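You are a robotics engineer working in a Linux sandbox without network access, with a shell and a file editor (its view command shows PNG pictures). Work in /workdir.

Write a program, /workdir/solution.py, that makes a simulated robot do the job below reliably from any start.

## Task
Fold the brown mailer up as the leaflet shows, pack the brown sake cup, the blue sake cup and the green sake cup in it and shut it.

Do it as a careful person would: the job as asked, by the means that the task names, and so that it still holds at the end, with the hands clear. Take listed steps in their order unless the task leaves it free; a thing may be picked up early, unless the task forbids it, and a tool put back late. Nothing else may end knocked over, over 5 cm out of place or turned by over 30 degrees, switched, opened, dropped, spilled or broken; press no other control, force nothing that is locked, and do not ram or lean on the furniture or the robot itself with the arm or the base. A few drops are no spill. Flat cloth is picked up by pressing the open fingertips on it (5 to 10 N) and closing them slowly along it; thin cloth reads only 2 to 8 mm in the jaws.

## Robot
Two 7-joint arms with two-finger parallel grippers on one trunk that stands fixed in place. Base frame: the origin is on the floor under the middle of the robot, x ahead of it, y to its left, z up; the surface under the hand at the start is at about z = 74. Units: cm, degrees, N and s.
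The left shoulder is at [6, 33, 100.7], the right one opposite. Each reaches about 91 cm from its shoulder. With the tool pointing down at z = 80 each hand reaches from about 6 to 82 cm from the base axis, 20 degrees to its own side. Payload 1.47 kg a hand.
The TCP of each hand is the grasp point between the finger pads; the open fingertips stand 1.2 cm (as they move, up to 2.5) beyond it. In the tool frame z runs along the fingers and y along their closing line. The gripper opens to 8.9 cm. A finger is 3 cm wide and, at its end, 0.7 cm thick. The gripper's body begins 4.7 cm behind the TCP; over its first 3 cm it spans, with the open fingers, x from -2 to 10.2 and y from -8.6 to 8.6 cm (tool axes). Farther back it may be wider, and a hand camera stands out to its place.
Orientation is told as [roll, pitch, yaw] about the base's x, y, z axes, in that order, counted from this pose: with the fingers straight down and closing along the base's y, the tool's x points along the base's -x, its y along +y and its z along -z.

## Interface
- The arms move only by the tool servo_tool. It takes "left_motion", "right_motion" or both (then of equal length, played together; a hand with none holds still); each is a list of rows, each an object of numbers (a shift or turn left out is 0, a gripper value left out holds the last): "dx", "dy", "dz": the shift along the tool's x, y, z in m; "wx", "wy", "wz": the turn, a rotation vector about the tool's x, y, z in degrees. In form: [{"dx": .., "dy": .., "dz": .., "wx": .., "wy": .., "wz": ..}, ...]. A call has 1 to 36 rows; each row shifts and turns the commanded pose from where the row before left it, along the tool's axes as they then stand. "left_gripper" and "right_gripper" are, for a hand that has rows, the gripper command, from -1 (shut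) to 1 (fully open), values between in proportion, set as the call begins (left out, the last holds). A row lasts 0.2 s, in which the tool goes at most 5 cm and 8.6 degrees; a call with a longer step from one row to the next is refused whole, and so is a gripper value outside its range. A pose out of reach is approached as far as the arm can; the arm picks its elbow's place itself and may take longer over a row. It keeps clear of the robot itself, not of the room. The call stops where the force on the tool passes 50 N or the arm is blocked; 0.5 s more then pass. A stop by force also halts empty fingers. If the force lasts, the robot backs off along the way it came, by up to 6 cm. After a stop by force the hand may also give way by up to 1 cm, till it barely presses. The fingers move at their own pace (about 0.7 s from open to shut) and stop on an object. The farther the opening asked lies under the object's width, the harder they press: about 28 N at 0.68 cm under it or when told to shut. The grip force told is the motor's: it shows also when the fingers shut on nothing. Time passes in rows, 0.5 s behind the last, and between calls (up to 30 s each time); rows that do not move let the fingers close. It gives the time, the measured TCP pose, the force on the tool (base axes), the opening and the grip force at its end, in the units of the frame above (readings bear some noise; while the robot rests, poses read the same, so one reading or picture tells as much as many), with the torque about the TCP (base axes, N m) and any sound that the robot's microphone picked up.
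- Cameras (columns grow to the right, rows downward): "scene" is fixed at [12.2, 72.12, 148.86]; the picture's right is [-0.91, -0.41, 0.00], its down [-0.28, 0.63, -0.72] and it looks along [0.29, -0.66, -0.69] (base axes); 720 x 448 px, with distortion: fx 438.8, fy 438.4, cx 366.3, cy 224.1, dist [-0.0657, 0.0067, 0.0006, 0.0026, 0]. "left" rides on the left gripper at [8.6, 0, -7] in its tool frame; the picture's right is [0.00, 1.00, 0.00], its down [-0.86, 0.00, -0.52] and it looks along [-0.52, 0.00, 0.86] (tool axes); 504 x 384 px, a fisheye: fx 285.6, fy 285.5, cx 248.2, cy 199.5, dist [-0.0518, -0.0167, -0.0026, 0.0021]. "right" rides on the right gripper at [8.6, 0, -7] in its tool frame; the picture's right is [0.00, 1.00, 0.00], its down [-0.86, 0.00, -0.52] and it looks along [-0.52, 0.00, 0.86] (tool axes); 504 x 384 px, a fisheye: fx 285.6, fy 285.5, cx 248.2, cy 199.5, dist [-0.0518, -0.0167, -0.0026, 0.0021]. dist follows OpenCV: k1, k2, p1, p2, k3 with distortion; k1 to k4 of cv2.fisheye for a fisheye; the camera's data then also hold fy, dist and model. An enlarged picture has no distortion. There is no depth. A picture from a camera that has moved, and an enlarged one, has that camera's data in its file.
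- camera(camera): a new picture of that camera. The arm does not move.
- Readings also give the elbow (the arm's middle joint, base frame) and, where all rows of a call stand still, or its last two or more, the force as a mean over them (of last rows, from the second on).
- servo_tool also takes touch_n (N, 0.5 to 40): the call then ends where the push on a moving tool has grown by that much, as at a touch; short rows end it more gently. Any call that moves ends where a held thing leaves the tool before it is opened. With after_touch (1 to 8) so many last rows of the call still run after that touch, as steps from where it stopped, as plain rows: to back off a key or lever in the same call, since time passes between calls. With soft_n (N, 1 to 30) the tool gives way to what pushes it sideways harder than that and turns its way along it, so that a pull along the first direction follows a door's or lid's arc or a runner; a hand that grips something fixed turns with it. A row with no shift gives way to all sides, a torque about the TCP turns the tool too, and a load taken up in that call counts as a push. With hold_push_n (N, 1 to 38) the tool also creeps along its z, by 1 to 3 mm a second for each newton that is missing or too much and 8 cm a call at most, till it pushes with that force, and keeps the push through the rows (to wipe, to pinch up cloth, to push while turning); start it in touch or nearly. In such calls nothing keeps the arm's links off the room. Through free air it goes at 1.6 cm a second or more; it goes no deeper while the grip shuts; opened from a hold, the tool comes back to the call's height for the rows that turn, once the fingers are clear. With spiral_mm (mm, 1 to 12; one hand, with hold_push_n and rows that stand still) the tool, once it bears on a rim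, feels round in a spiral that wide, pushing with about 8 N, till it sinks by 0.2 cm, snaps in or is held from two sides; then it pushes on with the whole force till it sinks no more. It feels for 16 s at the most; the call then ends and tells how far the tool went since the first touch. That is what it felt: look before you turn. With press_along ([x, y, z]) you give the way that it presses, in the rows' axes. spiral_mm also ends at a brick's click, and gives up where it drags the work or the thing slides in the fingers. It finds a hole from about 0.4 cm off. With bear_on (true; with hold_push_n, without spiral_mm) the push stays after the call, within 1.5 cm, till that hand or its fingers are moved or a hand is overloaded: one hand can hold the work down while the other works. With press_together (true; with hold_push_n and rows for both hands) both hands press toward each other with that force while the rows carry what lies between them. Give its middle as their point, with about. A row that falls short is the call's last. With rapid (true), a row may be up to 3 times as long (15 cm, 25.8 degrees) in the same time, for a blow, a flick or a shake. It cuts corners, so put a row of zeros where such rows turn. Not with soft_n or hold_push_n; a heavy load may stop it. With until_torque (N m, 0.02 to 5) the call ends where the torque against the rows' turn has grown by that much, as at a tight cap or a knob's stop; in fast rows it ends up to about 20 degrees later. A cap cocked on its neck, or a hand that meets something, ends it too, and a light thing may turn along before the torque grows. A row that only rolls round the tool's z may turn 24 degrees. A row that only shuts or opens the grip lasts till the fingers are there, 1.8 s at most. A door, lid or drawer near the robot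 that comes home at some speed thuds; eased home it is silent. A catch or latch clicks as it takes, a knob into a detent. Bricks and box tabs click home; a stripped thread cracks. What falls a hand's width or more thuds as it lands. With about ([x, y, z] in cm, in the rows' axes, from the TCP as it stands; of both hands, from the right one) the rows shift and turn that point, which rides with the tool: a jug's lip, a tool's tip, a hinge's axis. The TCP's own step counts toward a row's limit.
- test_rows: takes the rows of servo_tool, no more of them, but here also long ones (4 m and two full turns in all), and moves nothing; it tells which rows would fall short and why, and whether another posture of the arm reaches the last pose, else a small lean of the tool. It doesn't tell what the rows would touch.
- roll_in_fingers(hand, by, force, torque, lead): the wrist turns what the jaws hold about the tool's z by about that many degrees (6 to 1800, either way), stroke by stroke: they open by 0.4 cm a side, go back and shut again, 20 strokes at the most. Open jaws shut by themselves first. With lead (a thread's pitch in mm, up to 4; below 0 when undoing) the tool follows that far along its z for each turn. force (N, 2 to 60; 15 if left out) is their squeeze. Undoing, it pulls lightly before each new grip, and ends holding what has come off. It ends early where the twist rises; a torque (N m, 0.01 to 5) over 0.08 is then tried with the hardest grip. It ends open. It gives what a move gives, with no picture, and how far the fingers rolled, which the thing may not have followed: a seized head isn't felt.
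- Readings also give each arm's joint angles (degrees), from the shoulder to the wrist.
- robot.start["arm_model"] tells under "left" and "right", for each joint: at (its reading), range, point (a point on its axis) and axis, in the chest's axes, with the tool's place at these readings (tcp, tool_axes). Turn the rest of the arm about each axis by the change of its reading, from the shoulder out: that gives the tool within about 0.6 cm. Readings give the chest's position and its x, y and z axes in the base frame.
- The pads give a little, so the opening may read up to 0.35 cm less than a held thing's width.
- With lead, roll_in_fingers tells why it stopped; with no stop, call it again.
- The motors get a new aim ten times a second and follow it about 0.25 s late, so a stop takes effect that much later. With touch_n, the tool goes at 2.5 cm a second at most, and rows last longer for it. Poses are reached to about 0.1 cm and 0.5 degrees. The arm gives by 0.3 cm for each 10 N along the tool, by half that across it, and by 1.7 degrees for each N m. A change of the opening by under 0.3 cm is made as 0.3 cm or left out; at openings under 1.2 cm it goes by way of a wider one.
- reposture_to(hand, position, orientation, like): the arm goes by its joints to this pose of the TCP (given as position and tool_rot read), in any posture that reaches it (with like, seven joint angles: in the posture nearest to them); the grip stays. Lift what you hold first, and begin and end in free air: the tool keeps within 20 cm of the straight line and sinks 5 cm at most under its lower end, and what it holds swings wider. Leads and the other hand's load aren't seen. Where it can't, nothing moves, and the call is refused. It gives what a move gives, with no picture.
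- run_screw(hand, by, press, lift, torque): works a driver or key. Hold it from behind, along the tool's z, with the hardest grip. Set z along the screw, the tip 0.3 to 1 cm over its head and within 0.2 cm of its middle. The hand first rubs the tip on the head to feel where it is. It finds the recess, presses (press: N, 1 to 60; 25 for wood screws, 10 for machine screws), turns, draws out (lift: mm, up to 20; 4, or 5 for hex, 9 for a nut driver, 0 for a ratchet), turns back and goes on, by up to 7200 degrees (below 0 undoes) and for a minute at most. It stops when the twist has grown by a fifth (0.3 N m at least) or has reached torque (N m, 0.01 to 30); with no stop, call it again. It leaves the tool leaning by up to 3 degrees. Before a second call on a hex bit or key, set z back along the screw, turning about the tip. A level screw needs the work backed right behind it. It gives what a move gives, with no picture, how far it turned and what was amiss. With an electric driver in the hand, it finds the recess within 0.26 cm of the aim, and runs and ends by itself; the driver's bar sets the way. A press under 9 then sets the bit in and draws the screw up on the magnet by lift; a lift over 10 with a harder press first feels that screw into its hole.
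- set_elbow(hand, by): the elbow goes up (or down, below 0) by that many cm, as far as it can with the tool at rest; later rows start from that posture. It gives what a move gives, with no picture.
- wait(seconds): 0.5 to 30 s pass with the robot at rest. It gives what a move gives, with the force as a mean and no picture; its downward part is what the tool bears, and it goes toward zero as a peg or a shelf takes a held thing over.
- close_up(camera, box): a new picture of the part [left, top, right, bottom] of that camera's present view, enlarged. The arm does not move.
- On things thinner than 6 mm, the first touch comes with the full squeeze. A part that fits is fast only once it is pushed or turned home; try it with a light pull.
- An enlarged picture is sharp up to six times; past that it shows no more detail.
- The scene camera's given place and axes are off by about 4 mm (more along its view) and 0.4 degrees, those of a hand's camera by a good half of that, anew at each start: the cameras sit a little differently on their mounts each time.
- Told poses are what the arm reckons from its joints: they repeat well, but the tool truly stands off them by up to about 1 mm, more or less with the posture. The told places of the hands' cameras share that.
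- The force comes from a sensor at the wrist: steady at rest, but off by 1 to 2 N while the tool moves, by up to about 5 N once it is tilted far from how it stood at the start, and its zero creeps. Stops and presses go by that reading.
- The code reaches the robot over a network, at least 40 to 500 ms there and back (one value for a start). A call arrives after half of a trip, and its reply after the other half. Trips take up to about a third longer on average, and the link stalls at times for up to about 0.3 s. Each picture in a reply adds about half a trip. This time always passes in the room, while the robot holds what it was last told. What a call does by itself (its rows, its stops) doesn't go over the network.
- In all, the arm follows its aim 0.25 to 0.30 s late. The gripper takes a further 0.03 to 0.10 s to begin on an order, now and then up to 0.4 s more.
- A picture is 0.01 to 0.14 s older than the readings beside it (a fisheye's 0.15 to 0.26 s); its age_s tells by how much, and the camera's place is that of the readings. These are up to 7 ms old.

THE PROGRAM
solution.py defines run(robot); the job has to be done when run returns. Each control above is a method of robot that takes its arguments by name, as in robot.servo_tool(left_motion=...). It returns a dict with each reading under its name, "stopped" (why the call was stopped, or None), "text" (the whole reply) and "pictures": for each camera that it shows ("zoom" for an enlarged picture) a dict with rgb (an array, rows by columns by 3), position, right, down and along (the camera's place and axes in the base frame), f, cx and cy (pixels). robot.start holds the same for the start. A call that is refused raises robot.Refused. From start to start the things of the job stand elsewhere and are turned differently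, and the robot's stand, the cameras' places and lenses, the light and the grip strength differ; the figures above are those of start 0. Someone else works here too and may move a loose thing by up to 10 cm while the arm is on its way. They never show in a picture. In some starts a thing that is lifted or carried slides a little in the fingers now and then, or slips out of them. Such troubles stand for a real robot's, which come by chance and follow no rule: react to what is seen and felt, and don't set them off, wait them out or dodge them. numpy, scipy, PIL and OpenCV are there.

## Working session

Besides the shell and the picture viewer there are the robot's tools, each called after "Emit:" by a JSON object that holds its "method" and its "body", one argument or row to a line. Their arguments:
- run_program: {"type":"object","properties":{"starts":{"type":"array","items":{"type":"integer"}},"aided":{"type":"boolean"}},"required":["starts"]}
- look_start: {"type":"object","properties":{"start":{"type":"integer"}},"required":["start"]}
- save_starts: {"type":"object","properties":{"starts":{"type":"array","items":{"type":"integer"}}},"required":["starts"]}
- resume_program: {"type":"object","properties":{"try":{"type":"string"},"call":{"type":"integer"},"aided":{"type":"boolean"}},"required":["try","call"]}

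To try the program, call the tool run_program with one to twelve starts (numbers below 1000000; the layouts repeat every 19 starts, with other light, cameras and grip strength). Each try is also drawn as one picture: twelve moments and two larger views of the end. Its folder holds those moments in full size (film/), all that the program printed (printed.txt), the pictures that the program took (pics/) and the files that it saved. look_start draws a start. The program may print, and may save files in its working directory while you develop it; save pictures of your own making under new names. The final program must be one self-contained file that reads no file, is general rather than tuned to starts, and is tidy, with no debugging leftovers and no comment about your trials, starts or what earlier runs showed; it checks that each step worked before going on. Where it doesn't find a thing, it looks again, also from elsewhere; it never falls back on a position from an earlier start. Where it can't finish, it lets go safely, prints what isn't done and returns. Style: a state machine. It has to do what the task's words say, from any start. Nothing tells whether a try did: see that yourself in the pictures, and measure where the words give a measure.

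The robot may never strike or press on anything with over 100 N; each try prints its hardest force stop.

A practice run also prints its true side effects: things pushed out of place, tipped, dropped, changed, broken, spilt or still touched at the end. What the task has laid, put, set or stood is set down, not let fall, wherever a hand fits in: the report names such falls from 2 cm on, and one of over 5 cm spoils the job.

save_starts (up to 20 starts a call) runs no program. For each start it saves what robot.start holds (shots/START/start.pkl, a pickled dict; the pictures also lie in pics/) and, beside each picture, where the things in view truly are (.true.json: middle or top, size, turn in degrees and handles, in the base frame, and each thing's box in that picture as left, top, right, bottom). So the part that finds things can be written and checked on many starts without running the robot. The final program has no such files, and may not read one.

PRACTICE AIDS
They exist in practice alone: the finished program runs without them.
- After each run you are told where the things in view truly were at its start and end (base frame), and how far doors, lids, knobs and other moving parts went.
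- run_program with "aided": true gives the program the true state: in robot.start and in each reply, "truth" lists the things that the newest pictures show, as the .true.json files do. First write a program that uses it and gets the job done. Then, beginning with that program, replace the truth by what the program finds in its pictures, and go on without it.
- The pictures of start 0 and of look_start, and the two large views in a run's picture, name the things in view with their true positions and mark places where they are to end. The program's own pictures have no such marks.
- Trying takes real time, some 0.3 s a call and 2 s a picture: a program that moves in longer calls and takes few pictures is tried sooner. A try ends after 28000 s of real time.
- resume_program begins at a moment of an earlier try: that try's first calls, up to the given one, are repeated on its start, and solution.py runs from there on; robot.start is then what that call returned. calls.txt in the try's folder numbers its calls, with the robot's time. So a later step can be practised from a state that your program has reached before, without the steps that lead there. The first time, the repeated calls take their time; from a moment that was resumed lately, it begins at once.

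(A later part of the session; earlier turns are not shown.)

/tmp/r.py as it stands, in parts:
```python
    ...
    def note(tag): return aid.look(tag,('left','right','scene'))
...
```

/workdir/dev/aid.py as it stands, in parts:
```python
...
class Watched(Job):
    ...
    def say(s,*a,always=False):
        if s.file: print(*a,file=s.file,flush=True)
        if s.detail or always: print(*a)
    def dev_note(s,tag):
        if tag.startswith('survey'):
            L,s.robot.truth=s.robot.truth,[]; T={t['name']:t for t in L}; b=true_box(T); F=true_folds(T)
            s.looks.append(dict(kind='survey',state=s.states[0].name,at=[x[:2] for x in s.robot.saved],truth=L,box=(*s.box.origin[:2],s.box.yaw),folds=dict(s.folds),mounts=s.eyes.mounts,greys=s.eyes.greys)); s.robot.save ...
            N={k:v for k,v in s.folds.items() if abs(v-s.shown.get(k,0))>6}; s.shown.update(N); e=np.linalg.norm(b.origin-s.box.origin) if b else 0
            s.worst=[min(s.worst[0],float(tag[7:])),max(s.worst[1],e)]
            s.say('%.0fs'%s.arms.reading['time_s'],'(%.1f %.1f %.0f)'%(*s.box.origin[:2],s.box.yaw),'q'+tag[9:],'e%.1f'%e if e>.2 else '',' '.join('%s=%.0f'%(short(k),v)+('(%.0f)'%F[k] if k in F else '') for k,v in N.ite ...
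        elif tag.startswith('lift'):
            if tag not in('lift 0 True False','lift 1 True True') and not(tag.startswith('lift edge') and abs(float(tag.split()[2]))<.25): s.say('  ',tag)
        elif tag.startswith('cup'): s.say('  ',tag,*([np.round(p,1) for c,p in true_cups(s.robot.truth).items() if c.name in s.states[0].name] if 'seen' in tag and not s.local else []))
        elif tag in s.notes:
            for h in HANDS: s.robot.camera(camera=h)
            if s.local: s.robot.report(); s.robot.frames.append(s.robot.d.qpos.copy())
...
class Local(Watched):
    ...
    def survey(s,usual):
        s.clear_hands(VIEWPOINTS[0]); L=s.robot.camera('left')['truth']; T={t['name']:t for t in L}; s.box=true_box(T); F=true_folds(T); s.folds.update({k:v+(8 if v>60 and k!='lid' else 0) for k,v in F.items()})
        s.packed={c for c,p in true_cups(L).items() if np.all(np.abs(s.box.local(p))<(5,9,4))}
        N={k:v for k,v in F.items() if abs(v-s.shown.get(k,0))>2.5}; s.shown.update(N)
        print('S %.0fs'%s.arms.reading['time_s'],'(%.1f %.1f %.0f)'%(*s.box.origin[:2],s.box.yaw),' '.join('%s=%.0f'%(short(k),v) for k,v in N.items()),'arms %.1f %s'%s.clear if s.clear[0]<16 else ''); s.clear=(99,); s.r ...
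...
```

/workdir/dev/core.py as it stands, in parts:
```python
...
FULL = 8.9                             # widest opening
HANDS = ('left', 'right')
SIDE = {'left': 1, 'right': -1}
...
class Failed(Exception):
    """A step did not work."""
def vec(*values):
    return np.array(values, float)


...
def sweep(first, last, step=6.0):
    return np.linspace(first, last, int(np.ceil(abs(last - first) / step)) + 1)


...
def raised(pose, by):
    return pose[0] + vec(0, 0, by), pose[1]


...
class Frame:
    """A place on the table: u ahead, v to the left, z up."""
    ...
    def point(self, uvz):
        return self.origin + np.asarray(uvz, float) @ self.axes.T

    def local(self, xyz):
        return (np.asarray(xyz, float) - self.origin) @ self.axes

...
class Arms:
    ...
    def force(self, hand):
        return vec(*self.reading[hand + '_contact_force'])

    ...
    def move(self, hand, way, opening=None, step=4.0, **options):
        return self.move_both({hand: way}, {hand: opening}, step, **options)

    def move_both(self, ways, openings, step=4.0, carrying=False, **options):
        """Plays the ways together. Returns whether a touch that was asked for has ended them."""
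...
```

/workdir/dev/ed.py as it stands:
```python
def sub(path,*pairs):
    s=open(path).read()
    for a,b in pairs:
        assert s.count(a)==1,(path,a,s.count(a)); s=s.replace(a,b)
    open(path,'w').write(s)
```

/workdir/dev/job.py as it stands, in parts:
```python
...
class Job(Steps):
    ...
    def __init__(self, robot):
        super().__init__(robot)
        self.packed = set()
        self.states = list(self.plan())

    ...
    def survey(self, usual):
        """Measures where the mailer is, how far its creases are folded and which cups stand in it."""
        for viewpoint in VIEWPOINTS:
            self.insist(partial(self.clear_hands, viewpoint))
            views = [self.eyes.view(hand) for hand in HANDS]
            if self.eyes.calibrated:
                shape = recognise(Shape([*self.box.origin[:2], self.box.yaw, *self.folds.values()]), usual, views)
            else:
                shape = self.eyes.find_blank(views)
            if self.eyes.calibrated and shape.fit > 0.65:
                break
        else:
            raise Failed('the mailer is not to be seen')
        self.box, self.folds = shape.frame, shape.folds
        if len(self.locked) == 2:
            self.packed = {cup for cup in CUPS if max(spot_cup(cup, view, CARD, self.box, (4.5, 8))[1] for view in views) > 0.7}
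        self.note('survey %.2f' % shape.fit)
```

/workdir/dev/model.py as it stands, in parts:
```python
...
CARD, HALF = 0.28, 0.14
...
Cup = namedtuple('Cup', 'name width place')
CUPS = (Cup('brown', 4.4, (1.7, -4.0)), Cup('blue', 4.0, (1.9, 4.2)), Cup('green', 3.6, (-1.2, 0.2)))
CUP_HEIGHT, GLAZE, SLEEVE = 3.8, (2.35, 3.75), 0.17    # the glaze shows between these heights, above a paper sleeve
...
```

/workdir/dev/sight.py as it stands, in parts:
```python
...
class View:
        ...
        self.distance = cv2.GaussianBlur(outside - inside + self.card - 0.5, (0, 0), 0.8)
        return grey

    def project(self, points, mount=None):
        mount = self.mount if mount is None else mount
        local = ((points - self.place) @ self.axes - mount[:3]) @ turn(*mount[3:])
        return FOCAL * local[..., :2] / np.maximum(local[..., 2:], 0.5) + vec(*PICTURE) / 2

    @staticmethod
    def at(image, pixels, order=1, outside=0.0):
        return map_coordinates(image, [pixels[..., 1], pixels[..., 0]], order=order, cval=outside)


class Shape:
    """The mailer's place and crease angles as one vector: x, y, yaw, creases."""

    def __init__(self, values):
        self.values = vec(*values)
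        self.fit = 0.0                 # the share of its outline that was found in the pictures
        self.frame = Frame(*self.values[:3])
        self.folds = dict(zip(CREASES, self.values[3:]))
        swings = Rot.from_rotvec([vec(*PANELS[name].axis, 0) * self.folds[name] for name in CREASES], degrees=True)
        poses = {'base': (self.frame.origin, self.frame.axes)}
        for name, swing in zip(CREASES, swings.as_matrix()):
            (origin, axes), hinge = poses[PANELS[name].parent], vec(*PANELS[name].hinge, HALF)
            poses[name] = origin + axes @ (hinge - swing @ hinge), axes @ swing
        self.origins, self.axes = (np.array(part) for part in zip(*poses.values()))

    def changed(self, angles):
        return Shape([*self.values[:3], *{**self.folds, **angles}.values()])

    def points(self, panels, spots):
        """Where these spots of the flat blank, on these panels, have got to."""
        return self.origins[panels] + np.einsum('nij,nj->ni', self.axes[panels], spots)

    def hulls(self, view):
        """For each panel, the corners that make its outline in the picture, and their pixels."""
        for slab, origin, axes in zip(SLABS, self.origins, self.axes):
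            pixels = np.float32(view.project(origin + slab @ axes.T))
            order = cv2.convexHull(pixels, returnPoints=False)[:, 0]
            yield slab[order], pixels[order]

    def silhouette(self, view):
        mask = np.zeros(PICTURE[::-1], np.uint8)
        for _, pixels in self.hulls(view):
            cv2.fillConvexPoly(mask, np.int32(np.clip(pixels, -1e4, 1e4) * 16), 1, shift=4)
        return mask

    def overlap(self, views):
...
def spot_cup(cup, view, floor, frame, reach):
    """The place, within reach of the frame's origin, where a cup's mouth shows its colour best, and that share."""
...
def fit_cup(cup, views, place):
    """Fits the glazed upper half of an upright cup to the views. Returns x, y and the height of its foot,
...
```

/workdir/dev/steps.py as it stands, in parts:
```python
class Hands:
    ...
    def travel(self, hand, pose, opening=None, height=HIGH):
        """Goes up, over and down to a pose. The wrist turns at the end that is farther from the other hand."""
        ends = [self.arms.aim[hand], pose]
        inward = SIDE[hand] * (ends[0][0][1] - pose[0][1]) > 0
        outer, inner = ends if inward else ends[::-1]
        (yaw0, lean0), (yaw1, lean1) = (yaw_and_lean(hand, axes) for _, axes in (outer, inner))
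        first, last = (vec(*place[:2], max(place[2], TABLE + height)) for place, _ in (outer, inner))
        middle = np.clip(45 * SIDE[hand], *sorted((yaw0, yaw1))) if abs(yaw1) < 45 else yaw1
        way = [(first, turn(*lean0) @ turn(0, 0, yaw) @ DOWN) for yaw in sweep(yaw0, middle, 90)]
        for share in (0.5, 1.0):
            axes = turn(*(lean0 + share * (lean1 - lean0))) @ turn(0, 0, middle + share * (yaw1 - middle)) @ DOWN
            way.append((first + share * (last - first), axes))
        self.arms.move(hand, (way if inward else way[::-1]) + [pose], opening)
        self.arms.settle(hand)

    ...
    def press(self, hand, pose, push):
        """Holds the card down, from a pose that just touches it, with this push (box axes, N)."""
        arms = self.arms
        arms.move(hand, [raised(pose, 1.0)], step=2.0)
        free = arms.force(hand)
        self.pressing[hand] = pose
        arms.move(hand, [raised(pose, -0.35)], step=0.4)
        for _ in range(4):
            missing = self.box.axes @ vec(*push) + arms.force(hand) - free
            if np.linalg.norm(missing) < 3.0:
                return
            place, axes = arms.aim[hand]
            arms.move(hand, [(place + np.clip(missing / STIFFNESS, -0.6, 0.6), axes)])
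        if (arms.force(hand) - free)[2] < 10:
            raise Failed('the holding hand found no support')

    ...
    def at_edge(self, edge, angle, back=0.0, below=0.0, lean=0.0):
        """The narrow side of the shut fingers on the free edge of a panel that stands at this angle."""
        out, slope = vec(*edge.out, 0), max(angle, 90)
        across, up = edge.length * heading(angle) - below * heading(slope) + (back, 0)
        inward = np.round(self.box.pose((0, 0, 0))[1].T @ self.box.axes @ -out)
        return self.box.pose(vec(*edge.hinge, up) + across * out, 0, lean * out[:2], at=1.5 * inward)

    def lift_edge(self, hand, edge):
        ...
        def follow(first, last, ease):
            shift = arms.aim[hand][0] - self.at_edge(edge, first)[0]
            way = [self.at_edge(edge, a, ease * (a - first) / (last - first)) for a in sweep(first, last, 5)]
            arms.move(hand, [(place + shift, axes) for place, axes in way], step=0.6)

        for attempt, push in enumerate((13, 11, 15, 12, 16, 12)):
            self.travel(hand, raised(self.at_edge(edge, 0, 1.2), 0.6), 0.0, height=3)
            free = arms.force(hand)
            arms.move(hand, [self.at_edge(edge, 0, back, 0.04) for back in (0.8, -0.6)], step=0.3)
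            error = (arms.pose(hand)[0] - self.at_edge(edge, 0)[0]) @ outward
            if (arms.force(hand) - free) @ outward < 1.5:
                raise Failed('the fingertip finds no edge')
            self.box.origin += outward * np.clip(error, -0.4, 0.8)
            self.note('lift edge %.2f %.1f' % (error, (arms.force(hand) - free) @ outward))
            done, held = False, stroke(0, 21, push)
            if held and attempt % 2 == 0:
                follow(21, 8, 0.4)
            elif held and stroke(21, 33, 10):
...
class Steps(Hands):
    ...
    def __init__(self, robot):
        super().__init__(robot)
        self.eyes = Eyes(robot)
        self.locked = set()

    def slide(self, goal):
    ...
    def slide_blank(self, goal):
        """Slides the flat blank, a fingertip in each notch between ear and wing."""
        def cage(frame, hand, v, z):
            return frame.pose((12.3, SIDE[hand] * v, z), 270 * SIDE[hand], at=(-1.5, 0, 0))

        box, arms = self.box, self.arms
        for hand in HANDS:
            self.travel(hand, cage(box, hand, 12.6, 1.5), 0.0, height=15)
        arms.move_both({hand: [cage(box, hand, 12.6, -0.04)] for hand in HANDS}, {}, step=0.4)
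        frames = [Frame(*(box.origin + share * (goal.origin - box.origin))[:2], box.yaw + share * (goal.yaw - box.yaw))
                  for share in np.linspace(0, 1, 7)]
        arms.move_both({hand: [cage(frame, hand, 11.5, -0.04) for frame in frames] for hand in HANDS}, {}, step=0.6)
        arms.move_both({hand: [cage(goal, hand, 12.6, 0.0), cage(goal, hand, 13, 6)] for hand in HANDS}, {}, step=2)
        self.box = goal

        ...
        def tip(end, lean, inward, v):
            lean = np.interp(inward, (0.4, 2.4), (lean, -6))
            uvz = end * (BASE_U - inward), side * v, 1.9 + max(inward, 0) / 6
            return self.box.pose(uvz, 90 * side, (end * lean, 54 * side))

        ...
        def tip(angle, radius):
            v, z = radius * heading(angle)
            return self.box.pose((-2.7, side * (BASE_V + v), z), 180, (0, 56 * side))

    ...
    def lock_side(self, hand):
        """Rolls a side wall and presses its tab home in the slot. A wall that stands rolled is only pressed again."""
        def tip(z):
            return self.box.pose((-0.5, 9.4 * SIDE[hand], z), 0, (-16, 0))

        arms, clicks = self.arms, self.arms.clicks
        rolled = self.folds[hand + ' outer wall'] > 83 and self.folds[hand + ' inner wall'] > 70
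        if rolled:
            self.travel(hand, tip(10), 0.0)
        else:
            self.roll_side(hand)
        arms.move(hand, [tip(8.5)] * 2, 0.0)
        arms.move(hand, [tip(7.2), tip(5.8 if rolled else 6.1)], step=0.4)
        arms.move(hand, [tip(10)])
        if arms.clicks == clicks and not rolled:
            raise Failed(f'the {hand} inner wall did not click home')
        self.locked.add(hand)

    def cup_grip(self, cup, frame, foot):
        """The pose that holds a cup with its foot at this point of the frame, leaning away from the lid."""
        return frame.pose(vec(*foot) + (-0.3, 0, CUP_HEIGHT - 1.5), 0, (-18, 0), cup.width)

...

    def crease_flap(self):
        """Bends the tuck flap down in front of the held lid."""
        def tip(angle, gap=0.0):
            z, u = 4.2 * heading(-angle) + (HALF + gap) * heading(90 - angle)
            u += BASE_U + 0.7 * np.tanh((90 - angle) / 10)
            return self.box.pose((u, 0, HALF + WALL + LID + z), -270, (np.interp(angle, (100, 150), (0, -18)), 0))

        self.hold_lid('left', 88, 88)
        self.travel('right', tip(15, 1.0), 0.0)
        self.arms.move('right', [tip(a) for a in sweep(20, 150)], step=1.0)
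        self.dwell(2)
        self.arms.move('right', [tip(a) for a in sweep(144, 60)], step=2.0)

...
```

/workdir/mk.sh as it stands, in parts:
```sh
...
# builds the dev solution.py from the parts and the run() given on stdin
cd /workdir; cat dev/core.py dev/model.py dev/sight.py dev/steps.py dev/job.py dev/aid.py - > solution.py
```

```bash
cd /workdir
for s in 113 105 110; do echo == $s; grep -v '^  [lr] ' runs/039_start$s/log.txt | cut -c1-150; done; grep '^  [lr] ' runs/039_start105/log.txt | head -14 | cut -c1-100;  awk '$2>900 && $2<925' runs/039_start113/log.txt | grep '^  r' | cut -c1-100
```

```text
== 113
21s (36.3 19.7 20) q97    
50s (36.1 16.0 1) q97    
164s (36.1 16.0 2) q97  f=84  arms 13.3 t100 L6 R6
228s (36.1 15.9 2) q96  flap=30  
347s (36.0 15.9 3) q90  b=82  
370s (42.0 19.9 0) q86    
435s (42.0 19.9 0) q86  b=75 Lfe=82(86) Lbe=82(80)  
500s (41.8 19.9 0) q87  Lout=-7 Rfe=82(85) Rbe=82(80)  
560s (41.7 20.0 0) q84  Ltop=7 Lin=7 Rout=50(51)  
   611.9 heard: click
634s (41.7 20.0 1) q90  b=88 Rfe=89(89) Rbe=89(89) Rout=89(90) Rtop=89(92) Rin=89(87)  
659s (45.9 6.1 0) q92  f=90 Lbe=89(79)  
717s (45.8 6.0 0) q93  Lout=45 Rfe=82(89)  
   763.6 heard: click
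783s (45.7 6.1 1) q91  Lfe=89(90) Lout=89(90) Ltop=89(94) Lin=89(85) Rout=95(90)  
806s (41.5 7.0 -0) q88    
   cup seen [ 46.1 -22.9   0.5] [ 46.  -22.8   0.8] 0.97 [ 46.1 -22.8  76.8]
   cup down -0.04
850s (41.5 7.0 -0) q90   br 
   cup seen [ 37.6 -21.6   0.5] [ 37.7 -21.5   0.8] 0.98 [ 37.7 -21.5  76.8]
   cup down -0.11
894s (41.5 7.0 -0) q90   brbl 
   cup seen [ 29.1 -20.2   0.5] [ 29.2 -20.2   0.9] 1.00 [ 29.3 -20.2  76.8]
926s (41.5 7.0 -0) q90   brbl 
   cup seen [ 29.4 -20.6   0.5] [ 29.5 -20.6   0.9] 1.00 [ 29.6 -20.6  76.8]
   cup down 0.04
969s (41.5 7.0 -0) q91  Lfe=83(89) grbrbl 
1009s (41.7 7.0 -0) q90  flap=80(78) Lbe=81  
1066s (41.9 7.0 -0) q91  Rbe=82 Rw=95(96)  
1122s (41.4 7.1 1) q90  Lw=95(96)  
1191s (41.4 7.1 0) q98  lid=91  
end 1191s fit 0.84 err 0.13
== 105
10s (32.0 15.7 11) q96    
33s (32.0 15.7 11) q97    
55s (35.5 15.8 -1) q95    
164s (35.4 15.8 -1) q96  f=84  arms 13.2 t101 L6 R6
223s (35.3 15.6 0) q97  flap=30  arms 14.5 t208 L6 R6
337s (35.2 15.6 0) q92  b=82  
358s (41.9 19.9 -0) q91    
423s (41.9 19.8 -0) q89  Lfe=82(85) Lbe=82(79) Lin=7(0)  
484s (41.8 19.8 -0) q90  b=75 Lout=-7 Rfe=82(85) Rbe=82(80)  
542s (41.7 19.9 -1) q88  Rout=52(51)  
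   590.4 heard: click
604s (41.7 19.9 -1) q90  b=88 Rfe=89(89) Rbe=89(89) Rout=89(90) Rtop=89(92) Rin=89(87)  
626s (45.9 6.0 0) q93  f=90  
681s (45.7 5.9 -0) q94  Lout=45(49) Ltop=9(11)  
   720.0 heard: click
738s (45.7 6.1 -0) q94  Lfe=89(90) Lbe=89 Lout=93(90) Ltop=89(94) Lin=89(85)  
758s (41.5 7.0 0) q90  Rfe=81  
   cup seen [ 48.  -20.5   0.5] [ 47.9 -20.4   0.9] 0.97 [ 48.1 -20.5  76.8]
   cup down 0.04
797s (41.5 7.0 0) q94  Lfe=83(90) Rbe=82(89) br 
   cup seen [ 39.6 -20.5   0.5] [ 39.6 -20.5   0.4] 0.00 [ 45.8 -22.6  76.8]
   cup seen [ 45.8 -22.6   0.5] [ 45.6 -22.5   0.9] 0.96 [ 45.8 -22.6  76.8]
   cup down 0.05
844s (41.5 7.0 0) q93   blbr 
   cup seen [ 30.9 -20.5   0.5] [ 31.  -20.4   0.9] 1.00 [ 31.1 -20.6  76.8]
   cup down -0.02
884s (41.5 7.0 0) q94   grblbr 
921s (41.8 7.1 0) q95  flap=80(77)  
973s (41.9 7.1 0) q96  Lbe=82 Rw=95(94)  
1023s (41.6 7.1 0) q96  Lw=95(96)  
1079s (41.6 7.1 -0) q00  lid=91  
end 1079s fit 0.88 err 0.13
== 110
10s (40.2 16.0 11) q96    
36s (36.3 16.1 1) q97    
147s (36.3 16.0 1) q96 e0.2 f=84  arms 13.5 t84 L6 R6
   lift 0 False False
207s (36.4 16.0 2) q95 e0.2 flap=30  arms 14.7 t192 L6 R6
322s (36.3 16.0 2) q90 e0.2 b=81  
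344s (42.2 19.9 -0) q93 e0.3   
406s (42.5 19.8 -1) q92 e0.2 b=75 Lfe=82(86) Lbe=82(78) Lin=7(0)  
468s (42.6 20.0 -1) q92 e0.2 Lout=-6(0) Rfe=82(83) Rbe=82(78)  
526s (42.6 20.2 -2) q88  Rout=52(51)  
   575.2 heard: click
589s (42.3 20.2 -2) q91  b=87 Rfe=89(89) Rbe=89(89) Rout=89(90) Rtop=89(84) Rin=89(95)  
614s (46.3 5.8 -0) q94    
669s (46.5 5.7 -0) q96 e0.3 Lout=49(50)  
   708.0 heard: click
729s (46.7 5.7 -1) q95  f=90 lid=8(4) Lfe=89(90) Lbe=89 Lout=89(90) Ltop=89(94) Lin=89(85)  
751s (41.8 6.9 -0) q94    
   cup seen [ 44.  -21.7   0.5] [ 44.  -21.6   1. ] 0.98 [ 43.9 -21.7  76.8]
   cup down 0.10
791s (41.8 6.9 -0) q95   br 
   cup seen [ 35.5 -20.6   0.5] [ 35.6 -20.6   1. ] 0.96 [ 35.5 -20.6  76.8]
   cup down 0.06
832s (41.8 6.9 -0) q96   brbl 
   cup seen [ 26.9 -19.4   0.5] [ 27.  -19.5   1. ] 1.00 [ 27.1 -19.6  76.8]
   cup down 0.14
872s (41.8 6.9 -0) q96  Lbe=82(89) brgrbl 
911s (42.2 6.9 -1) q96  flap=80(79)  
965s (42.7 6.9 -1) q95  Rw=95(95)  
1017s (42.6 6.8 -1) q95  lid=1(2) Lw=95(96)  
1075s (42.6 6.8 -1) q99  lid=91  
end 1075s fit 0.88 err 0.26
  l 4.6 [ 39.99  30.3  105.13] F [1. 0. 0.] e0.0/0 o 8.88 
  r 9.2 [ 39.98  -2.29 105.13] F [-0.  0. -0.] e0.0/0 o 8.88 
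  l 10.3 [ 39.99  30.28 105.18] F [0. 0. 0.] e0.0/0 o 8.88 
  r 10.3 [ 39.98  -2.33 105.14] F [-0. -0. -0.] e0.1/0 o 8.88 
  l 17.8 [12.3 14.1  1.6] F [1. 0. 0.] e0.1/0 o 0.0 
  r 21.1 [ 12.3 -14.1   1.5] F [0. 0. 0.] e0.1/0 o 0.0 
  l 22.7 [12.3 14.   0.1] F [ 1. -0.  2.] e0.2/0 o 0.04 stopped in row 4 (left hand): the force on t
  r 22.7 [ 12.3 -14.1  -0. ] F [-0. -0.  0.] e0.0/0 o 0.0 stopped in row 4 (left hand): the force on
  r 24.1 [ 12.2 -14.1   8. ] F [-0. -0. -0.] e0.1/0 o 0.0 
  l 25.6 [12.3 14.   8.1] F [0. 0. 0.] e0.1/0 o 0.0 
  l 28.0 [ 9.  15.9 28.8] F [ 0. -0.  0.] e0.1/0 o 0.0 
  r 30.8 [  2.9 -15.1  28.9] F [-0. -0.  0.] e0.1/0 o 0.0 
  l 32.7 [ 9.1 16.1 30. ] F [ 0. -0.  0.] e0.0/0 o 8.88 
  r 32.7 [  2.9 -15.3  30.1] F [-0. -0.  0.] e0.1/0 o 8.88 
  r 901.9 [  2.7 -29.   24.1] F [ 0. -1.  0.] e0.1/0 o 8.88 
  r 906.8 [-12.6 -27.    6.9] F [ 0. -0.  1.] e0.2/0 o 6.59 
  r 909.3 [-12.4 -27.    7.3] F [ 0. -0.  1.] e0.2/0 o 6.59 
  r 911.4 [-12.4 -27.    3.8] F [ 0. -0.  1.] e0.2/0 o 6.59 
  r 913.2 [-12.4 -27.1   3.4] F [ 0. -1.  1.] e0.2/0 o 3.57 
  r 914.3 [-12.4 -27.1   4.8] F [ 0. -0.  0.] e0.2/0 o 3.57 
  r 914.9 [-12.4 -27.1   5.1] F [ 0. -1.  0.] e29.4/45 o 0.0 stopped in row 1 (right hand): the held
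  r 916.7 [-14.1 -25.4  12.9] F [ 0. -0.  1.] e0.1/0 o 0.0 
  r 923.6 [ -1.6 -15.7  28.9] F [-0. -1.  0.] e0.1/0 o 0.0 
```

View /workdir/runs/039_start113/film.png

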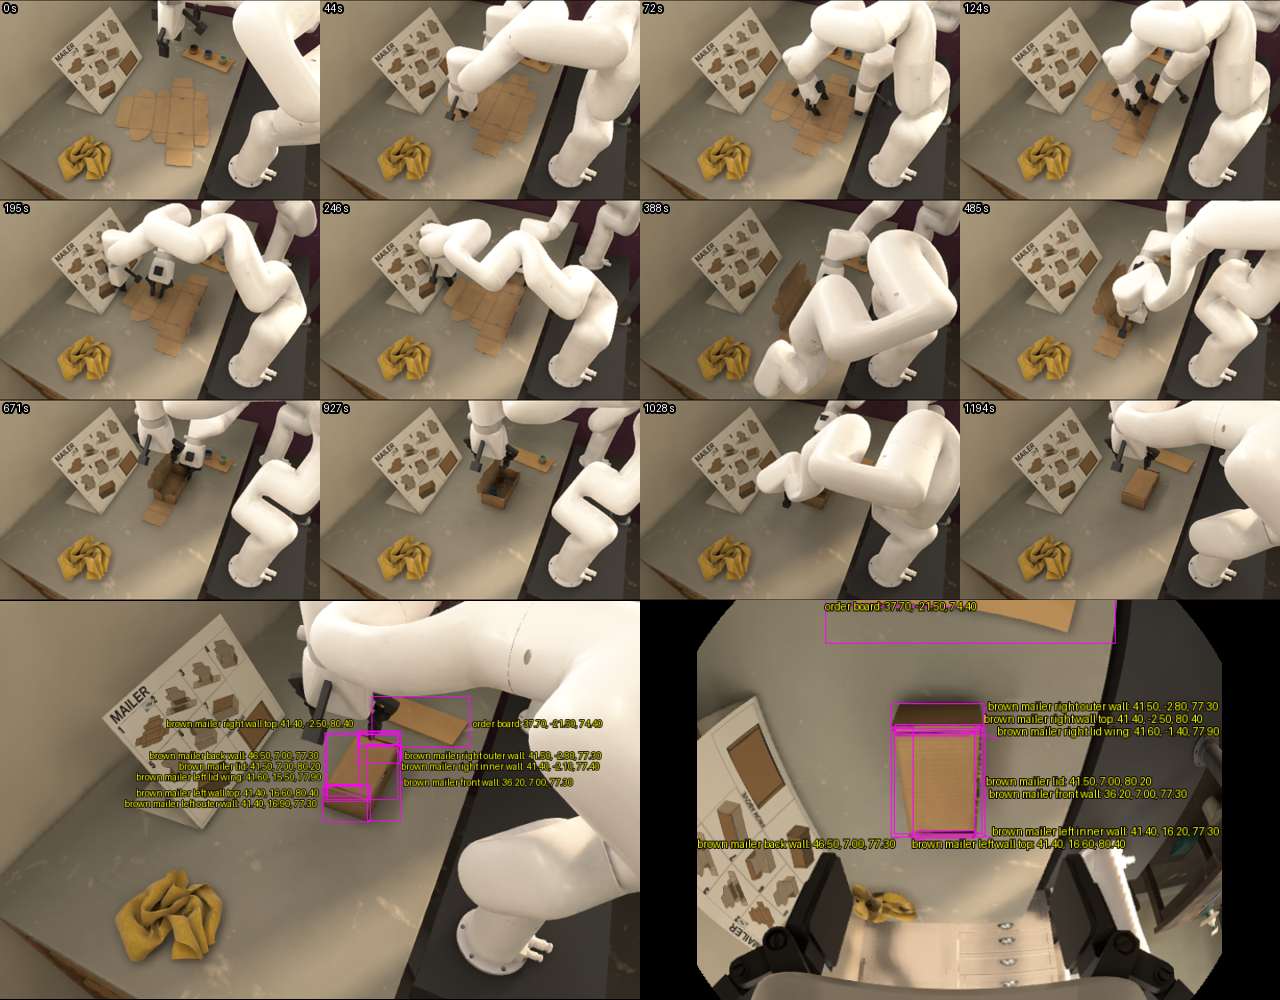

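```bash
cd /workdir && for r in 038_start73 039_start113 039_start105 039_start110; do echo == $r; grep -A3 "heard: click" runs/$r/log.txt | grep '^  [lr] ' | cut -c1-70 | sed -n '1p;4p'; grep '^  r ' runs/$r/log.txt | tail -7 | cut -c1-90 | grep -E '\[ ?-3\.[0-9] +-[01]' ; done; grep -B14 "heard: click" runs/039_start110/log.txt | head -15 | cut -c1-70
```

```text
== 038_start73
  r 597.2 [-0.4 -9.3  6.9] F [-1. -2. 13.] e0.9/0 o 0.0 
  l 744.1 [-1.9  9.6  9.5] F [-0.  0. -0.] e0.1/0 o 2.96 
  r 1097.0 [-3.4 -1.  11. ] F [-1. -0. -0.] e0.1/0 o 0.0 
  r 1100.2 [-3.4 -1.   6.2] F [-1. -1.  6.] e0.2/0 o 0.0 
  r 1108.7 [-3.4 -1.  10.1] F [-0.  0. -0.] e0.1/0 o 0.0 
== 039_start113
  r 611.9 [-0.8 -9.5  2.3] F [ 1. -2.  0.] e0.0/0 o 0.97 
  l 763.6 [-0.7  9.7  2.1] F [ 0. -0.  0.] e0.3/1 o 2.96 
  r 1168.1 [-3.5 -1.  10.8] F [ 1. -1.  0.] e0.2/0 o 0.0 
  r 1169.0 [-3.3 -1.  11. ] F [ 1. -1.  0.] e0.1/0 o 0.0 
  r 1172.4 [-3.3 -1.   6.2] F [-0. -3.  7.] e0.3/0 o 0.0 
  r 1181.0 [-3.3 -1.  10.1] F [ 1. -1.  0.] e0.1/0 o 0.0 
== 039_start105
  r 590.4 [-0.5 -9.2  6.9] F [-3. -4. 13.] e0.9/0 o 0.0 
  l 720.0 [-0.6  9.4  2.3] F [-1.  1.  0.] e0.2/0 o 2.96 
  r 1058.1 [-3.5 -0.9 11. ] F [-0. -0. -0.] e0.1/0 o 0.0 
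  r 1061.2 [-3.4 -0.9  6.2] F [-1. -1.  5.] e0.3/0 o 0.0 
  r 1069.5 [-3.4 -1.  10. ] F [-0. -0. -0.] e0.1/0 o 0.0 
== 039_start110
  r 575.2 [-0.5 -9.3  7. ] F [-3. -4. 14.] e0.9/0 o 0.0 
  l 708.0 [-0.6  9.5  2.2] F [-0.  0.  0.] e0.2/0 o 0.97 
  r 1053.9 [-3.4 -1.  11.1] F [ 0. -0. -0.] e0.1/0 o 0.0 
  r 1057.1 [-3.3 -1.   6.2] F [-1. -2.  6.] e0.3/0 o 0.0 
  r 1065.5 [-3.4 -1.  10.1] F [ 0. -0. -0.] e0.1/0 o 0.0 
  r 557.1 [-1.1 -8.7  5.4] F [-0. -0.  3.] e0.1/0 o 6.32 
  r 558.1 [-1.  -8.3  4.9] F [ 0. -0.  2.] e0.1/0 o 5.56 
  r 559.1 [-0.9 -8.   4.2] F [ 0. -0.  2.] e0.1/0 o 4.64 
  r 560.1 [-0.8 -8.1  3.5] F [1. 0. 2.] e0.1/0 o 3.89 
  r 561.5 [-0.8 -8.1  1.5] F [-0.  0.  1.] e0.0/0 o 3.89 
  r 562.6 [-0.8 -8.6  1.7] F [ 0.  1. -0.] e0.1/0 o 3.0 
  r 563.6 [-0.8 -8.9  1.9] F [-0. -1. -0.] e0.1/0 o 2.29 
  r 565.1 [-0.8 -9.2  2.3] F [ 0. -0. -0.] e0.1/0 o 1.76 
  r 566.3 [-0.8 -9.5  2.3] F [ 1.  1. -0.] e0.0/0 o 0.92 
  r 568.1 [-0.8 -9.5  2.3] F [0. 0. 0.] e0.0/0 o 0.92 
  r 569.5 [-0.8 -9.5  2.3] F [ 0. -0.  0.] e0.0/0 o 1.36 
  r 570.9 [-0.8 -9.5  2.3] F [ 0. -0.  0.] e0.0/0 o 2.96 
  r 572.1 [-1.8 -9.5  9.6] F [-0. -0.  0.] e0.1/0 o 2.96 
  r 573.2 [-0.5 -9.4  8.5] F [ 0. -0.  0.] e0.0/0 o 0.0 
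   575.2 heard: click
```

```bash
cd /workdir && python3 - <<'E'
import sys; sys.path.insert(0,'dev')
from ed import sub
sub('dev/steps.py',
("""        self.arms.move(hand, (way if inward else way[::-1]) + [pose], opening)
""","""        way = way if inward else way[::-1]
        self.arms.move(hand, way + [raised(pose, min(0.8, way[-1][0][2] - pose[0][2])), pose], opening)
"""),
("arms.move(hand, [raised(pose, -0.35)], step=0.4)","arms.move(hand, [raised(pose, -0.35)], step=0.15)"),
("for back in (0.8, -0.6)], step=0.3)","for back in (0.8, -0.6)], step=0.3)"),
("""            arms.move(hand, [self.at_edge(edge, 0, back, 0.04) for back in (0.8, -0.6)], step=0.3)
""","""            way = [self.at_edge(edge, 0, 0.8, below) for below in sweep(-0.36, 0.04, 0.1)]
            arms.move(hand, way + [self.at_edge(edge, 0, -0.6, 0.04)], step=0.3)
"""),
("""self.travel(hand, cage(box, hand, 12.6, 1.5), 0.0, height=15)
        arms.move_both({hand: [cage(box, hand, 12.6, -0.04)] for hand in HANDS}, {}, step=0.4)""",
"""self.travel(hand, cage(box, hand, 12.6, 0.8), 0.0, height=15)
        arms.move_both({hand: [cage(box, hand, 12.6, -0.04)] for hand in HANDS}, {}, step=0.08)"""),
("""(-0.5, 9.4 * SIDE[hand], z)""","""(-0.5, 9.1 * SIDE[hand], z)"""),
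("""        arms.move(hand, [tip(7.2), tip(5.8 if rolled else 6.1)], step=0.4)
        arms.move(hand, [tip(10)])
""","""        for depth in (5.8, 5.2):
            arms.move(hand, [tip(7.2), tip(depth)], step=0.3, touch_n=30.0)
            self.note('top pressed')
            if arms.clicks > clicks:
                break
        arms.move(hand, [tip(7.5), tip(10)])
"""),
("""        self.locked = set()
""","""        self.locked = set()            # the sides whose inner walls have clicked home
        self.packed = {}               # the places of the cups that stand in the mailer
        self.missed = 0                # how often the present cup could not be gripped
"""))
s=open('dev/steps.py').read()
a=s.index("    def cup_grip(self"); b=s.index("    def crease_flap(self")
s=s[:a]+'''    @staticmethod
    def cup_grip(cup, frame, foot):
        """The pose that holds a cup with its foot at this point of the frame, leaning away from the lid."""
        return frame.pose(vec(*foot) + (-0.3, 0, CUP_HEIGHT - 1.5), 0, (-18, 0), cup.width)

    @staticmethod
    def room(cup, frame, opening, others):
        """The least gap, up to 0.3 cm, that a cup at the frame's origin and the fingers beside it leave to other cups."""
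        gaps = [0.3]
        for other, place in others.items():
            u, v, _ = frame.local(place)
            gaps.append(np.hypot(u, v) - (cup.width + other.width) / 2)
            gaps.append(np.hypot(max(abs(u + 0.6) - 1.7, 0), max(abs(v) - opening / 2 - 0.9, 0)) - other.width / 2)
        return min(gaps)

    def find_cup(self, cup):
        """Looks down on the table to the right of the mailer. Returns the places of the cups there, and the view."""
        for x, y, z in ((44, -22, 24), (37, -28, 30), (54, -26, 30), (44, -14, 34)):
            self.travel('right', Frame(x, y, 0).pose((0, 0, z), -30, (12, -6), FULL), FULL)
            view = self.eyes.view('right')
            spots = {other: spot_cup(other, view, 0.5, Frame(x, y - 8, 0), (22, 18)) for other in CUPS}
            places = {other: fit_cup(other, [view], place)[0] for other, (place, share) in spots.items() if share > 0.65}
            if cup in places:
                return places, view
        raise Failed(f'the {cup.name} cup is not to be seen')

    def reach_cup(self, cup):
        """Brings the open fingers over a cup, and sees that it is still there. Returns the pose that holds it."""
        def grip(place):
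            return self.cup_grip(cup, Frame(*place[:2], yaw), (0, 0, place[2]))

        for _ in range(3):
            others, overview = self.find_cup(cup)
            place, opening = others.pop(cup), cup.width + 3.0
            yaws = sorted(CUP_YAWS, key=lambda yaw: -self.room(cup, Frame(*place[:2], yaw), opening + 1.0, others))
            yaw = yaws[(self.missed - 1) % len(yaws)]
            self.travel('right', raised(grip(place), 3.5), opening, height=14)
            closer, share = fit_cup(cup, [overview, self.eyes.view('right')], place)
            self.note('cup seen %s %s %.2f yaw %d' % (np.round(place, 1), np.round(closer, 1), share, yaw))
            if share > 0.7 and np.linalg.norm(closer[:2] - place[:2]) < 1.0:
                return grip(closer)
        raise Failed(f'the {cup.name} cup is not where it was seen')

    def holds(self, cup):
        return abs(self.arms.opening('right') + 0.1 - cup.width) < 0.4

    def pick_cup(self, cup):
        self.missed += 1
        pose = self.reach_cup(cup)
        self.arms.move('right', [raised(pose, 3.5)])
        if self.arms.move('right', [pose], step=1.5, touch_n=4.0):
            raise Failed(f'the fingers met something on their way to the {cup.name} cup')
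        self.arms.grip('right', 0.0)
        if not self.holds(cup):
            raise Failed(f'the {cup.name} cup is not between the fingers')
        self.missed = 0
        return pose

    def free_place(self, cup):
        """The cup's own place in the mailer, unless a packed cup has strayed there."""
        def room(place):
            frame = Frame(*self.box.point((*place, 0))[:2], self.box.yaw)
            return min(self.room(cup, frame, cup.width + 0.8, self.packed), -0.2)

        return max([cup.place, *((u, v) for u in (1.9, 0.3, -1.3) for v in sweep(-4.2, 4.2, 0.7))], key=room)

    def set_down(self, pose):
        """Lowers the held cup until it stands, which should be at about this pose, and lets go of it."""
        arms = self.arms
        if not arms.move('right', [raised(pose, -0.8)], step=0.25, touch_n=3.0, carrying=True):
            raise Failed('the cup finds no floor')
        self.note('cup down %.2f' % (arms.aim['right'][0][2] - pose[0][2]))
        arms.grip('right', arms.opening('right') + 0.8)
        arms.move('right', [raised(arms.aim['right'], 2.0)], step=1.5)

    def pack(self, cup):
        """Carries a cup over the side wall and sets it down. If it can't be got in, it goes back to where it stood."""
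        def pose(u, v, floor):
            return self.cup_grip(cup, self.box, (u, v, floor))

        arms, (u, v) = self.arms, self.free_place(cup)
        home = self.pick_cup(cup)
        over = raised(home, pose(0, 0, 8.5)[0][2] - home[0][2])
        try:
            arms.move('right', [raised(home, 1.5)], step=1.0, carrying=True)
            arms.move('right', [over, pose(-1.2, -16, 8.5), pose(-1.2, v, 8.5)], step=2.0, carrying=True)
            self.note('over the box')
            if arms.move('right', [pose(u, v, 4.6), pose(u, v, CARD + 2.0)], step=2.0, touch_n=8.0, carrying=True):
                raise Failed(f'the {cup.name} cup met something on its way into the mailer')
            self.set_down(pose(u, v, CARD))
        except Failed:
            if self.holds(cup):
                here = arms.aim['right']
                arms.move('right', [raised(here, over[0][2] - here[0][2]), over, raised(home, 2.0)], carrying=True)
                self.set_down(home)
            raise
        arms.move('right', [pose(min(u, 0) - 1, v, 7.0), pose(-4, -6, 12.0)], step=2.0)

'''+s[b:]
s=s.replace("pose(u, v, 4.6), pose(u, v, CARD + 2.0)","pose(min(u, 0), v, 4.6), pose(u, v, CARD + 2.0)")
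open('dev/steps.py','w').write(s)
sub('dev/model.py',("(1.7, -4.0)), Cup('blue', 4.0, (1.9, 4.2)), Cup('green', 3.6, (-1.2, 0.2)))","(1.9, -4.2)), Cup('blue', 4.0, (2.0, 4.3)), Cup('green', 3.6, (-1.4, 0.3)))\nCUP_YAWS = (-45, -70, -20, -95, 0)     # ways to turn the hand that takes a cup, the handiest first"))
sub('dev/job.py',("        self.packed = set()\n",""),("""            self.packed = {cup for cup in CUPS if max(spot_cup(cup, view, CARD, self.box, (4.5, 8))[1] for view in views) > 0.7}
""","""            spots = {cup: max((spot_cup(cup, view, CARD, self.box, (4.5, 8)) for view in views), key=lambda spot: spot[1])
                     for cup in CUPS}
            self.packed = {cup: place for cup, (place, share) in spots.items() if share > 0.7}
"""))
sub('dev/aid.py',("s.packed={c for c,p in","s.packed={c:p for c,p in"),("''.join(c.name[:2] for c in s.packed)","' '.join('%s(%.1f %.1f)'%(c.name[:2],*s.box.local(p)[:2]) for c,p in s.packed.items())"),
("        elif tag.startswith('cup'):","        elif tag=='top pressed': s.say('  ',tag,'F %.0f %.0f'%(s.arms.force('left')[2],s.arms.force('right')[2]))\n        elif tag.startswith('cup'):"))
E
./sim.sh "ctr=(35,16),yaw=0,views=None" | cut -c1-200 | sed -n '13,38p'
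```

```text
S 242s (42.0 19.9 0) Rfe=83 Rbe=75 
   r.ribp|Rfe=1.9 r.ribm|Rbe=1.9 r.body|Rlidw=3.2 | gap 10.0 Fmax 4  
S 272s (42.0 20.0 0) Rout=47 
   r.ribm|Rin=1.4 | gap 10.0 Fmax 3  
   300.6 heard: click
   top pressed F 1 32
S 319s (41.7 20.3 0) Rfe=89 Rbe=89 b=87 Rin=88 Rtop=92 Rout=89 
   r.ribp|Rin=2.3 r.linkp|Rin=0.3 r.padp|Rin=35.0 r.padm|Rout=30.0 | gap 9.3 Fmax 31  
S 335s (46.0 6.0 0) f=89 
   | gap 10.0 Fmax 2  
S 365s (46.0 6.0 0) Lfe=86 Lbe=81 Lout=46 Rtop=88 
   l.ribp|Lin=1.9 | gap 10.0 Fmax 3  
   390.9 heard: click
   top pressed F 32 -1
S 410s (46.0 5.9 0) Lfe=89 Lbe=89 Lin=88 Ltop=92 Lout=89 arms 15.7 t381 L6 R6
   l.ribm|Lin=2.3 l.linkm|Lin=3.3 l.padm|Lin=33.7 l.padp|Lout=30.3 l.padp|Ltop=32.5 | gap 3.8 Fmax 31  
S 424s (42.0 7.0 0) f=85 
   | gap 10.0 Fmax 1  
   cup down -0.00
S 454s (42.0 7.0 0)  
   | gap 10.0 Fmax 6  
   cup down -0.19
S 485s (42.0 7.0 0) Ltop=90 
   | gap 5.6 Fmax 6  
   cup down -0.18
S 516s (42.0 7.0 0)  
```

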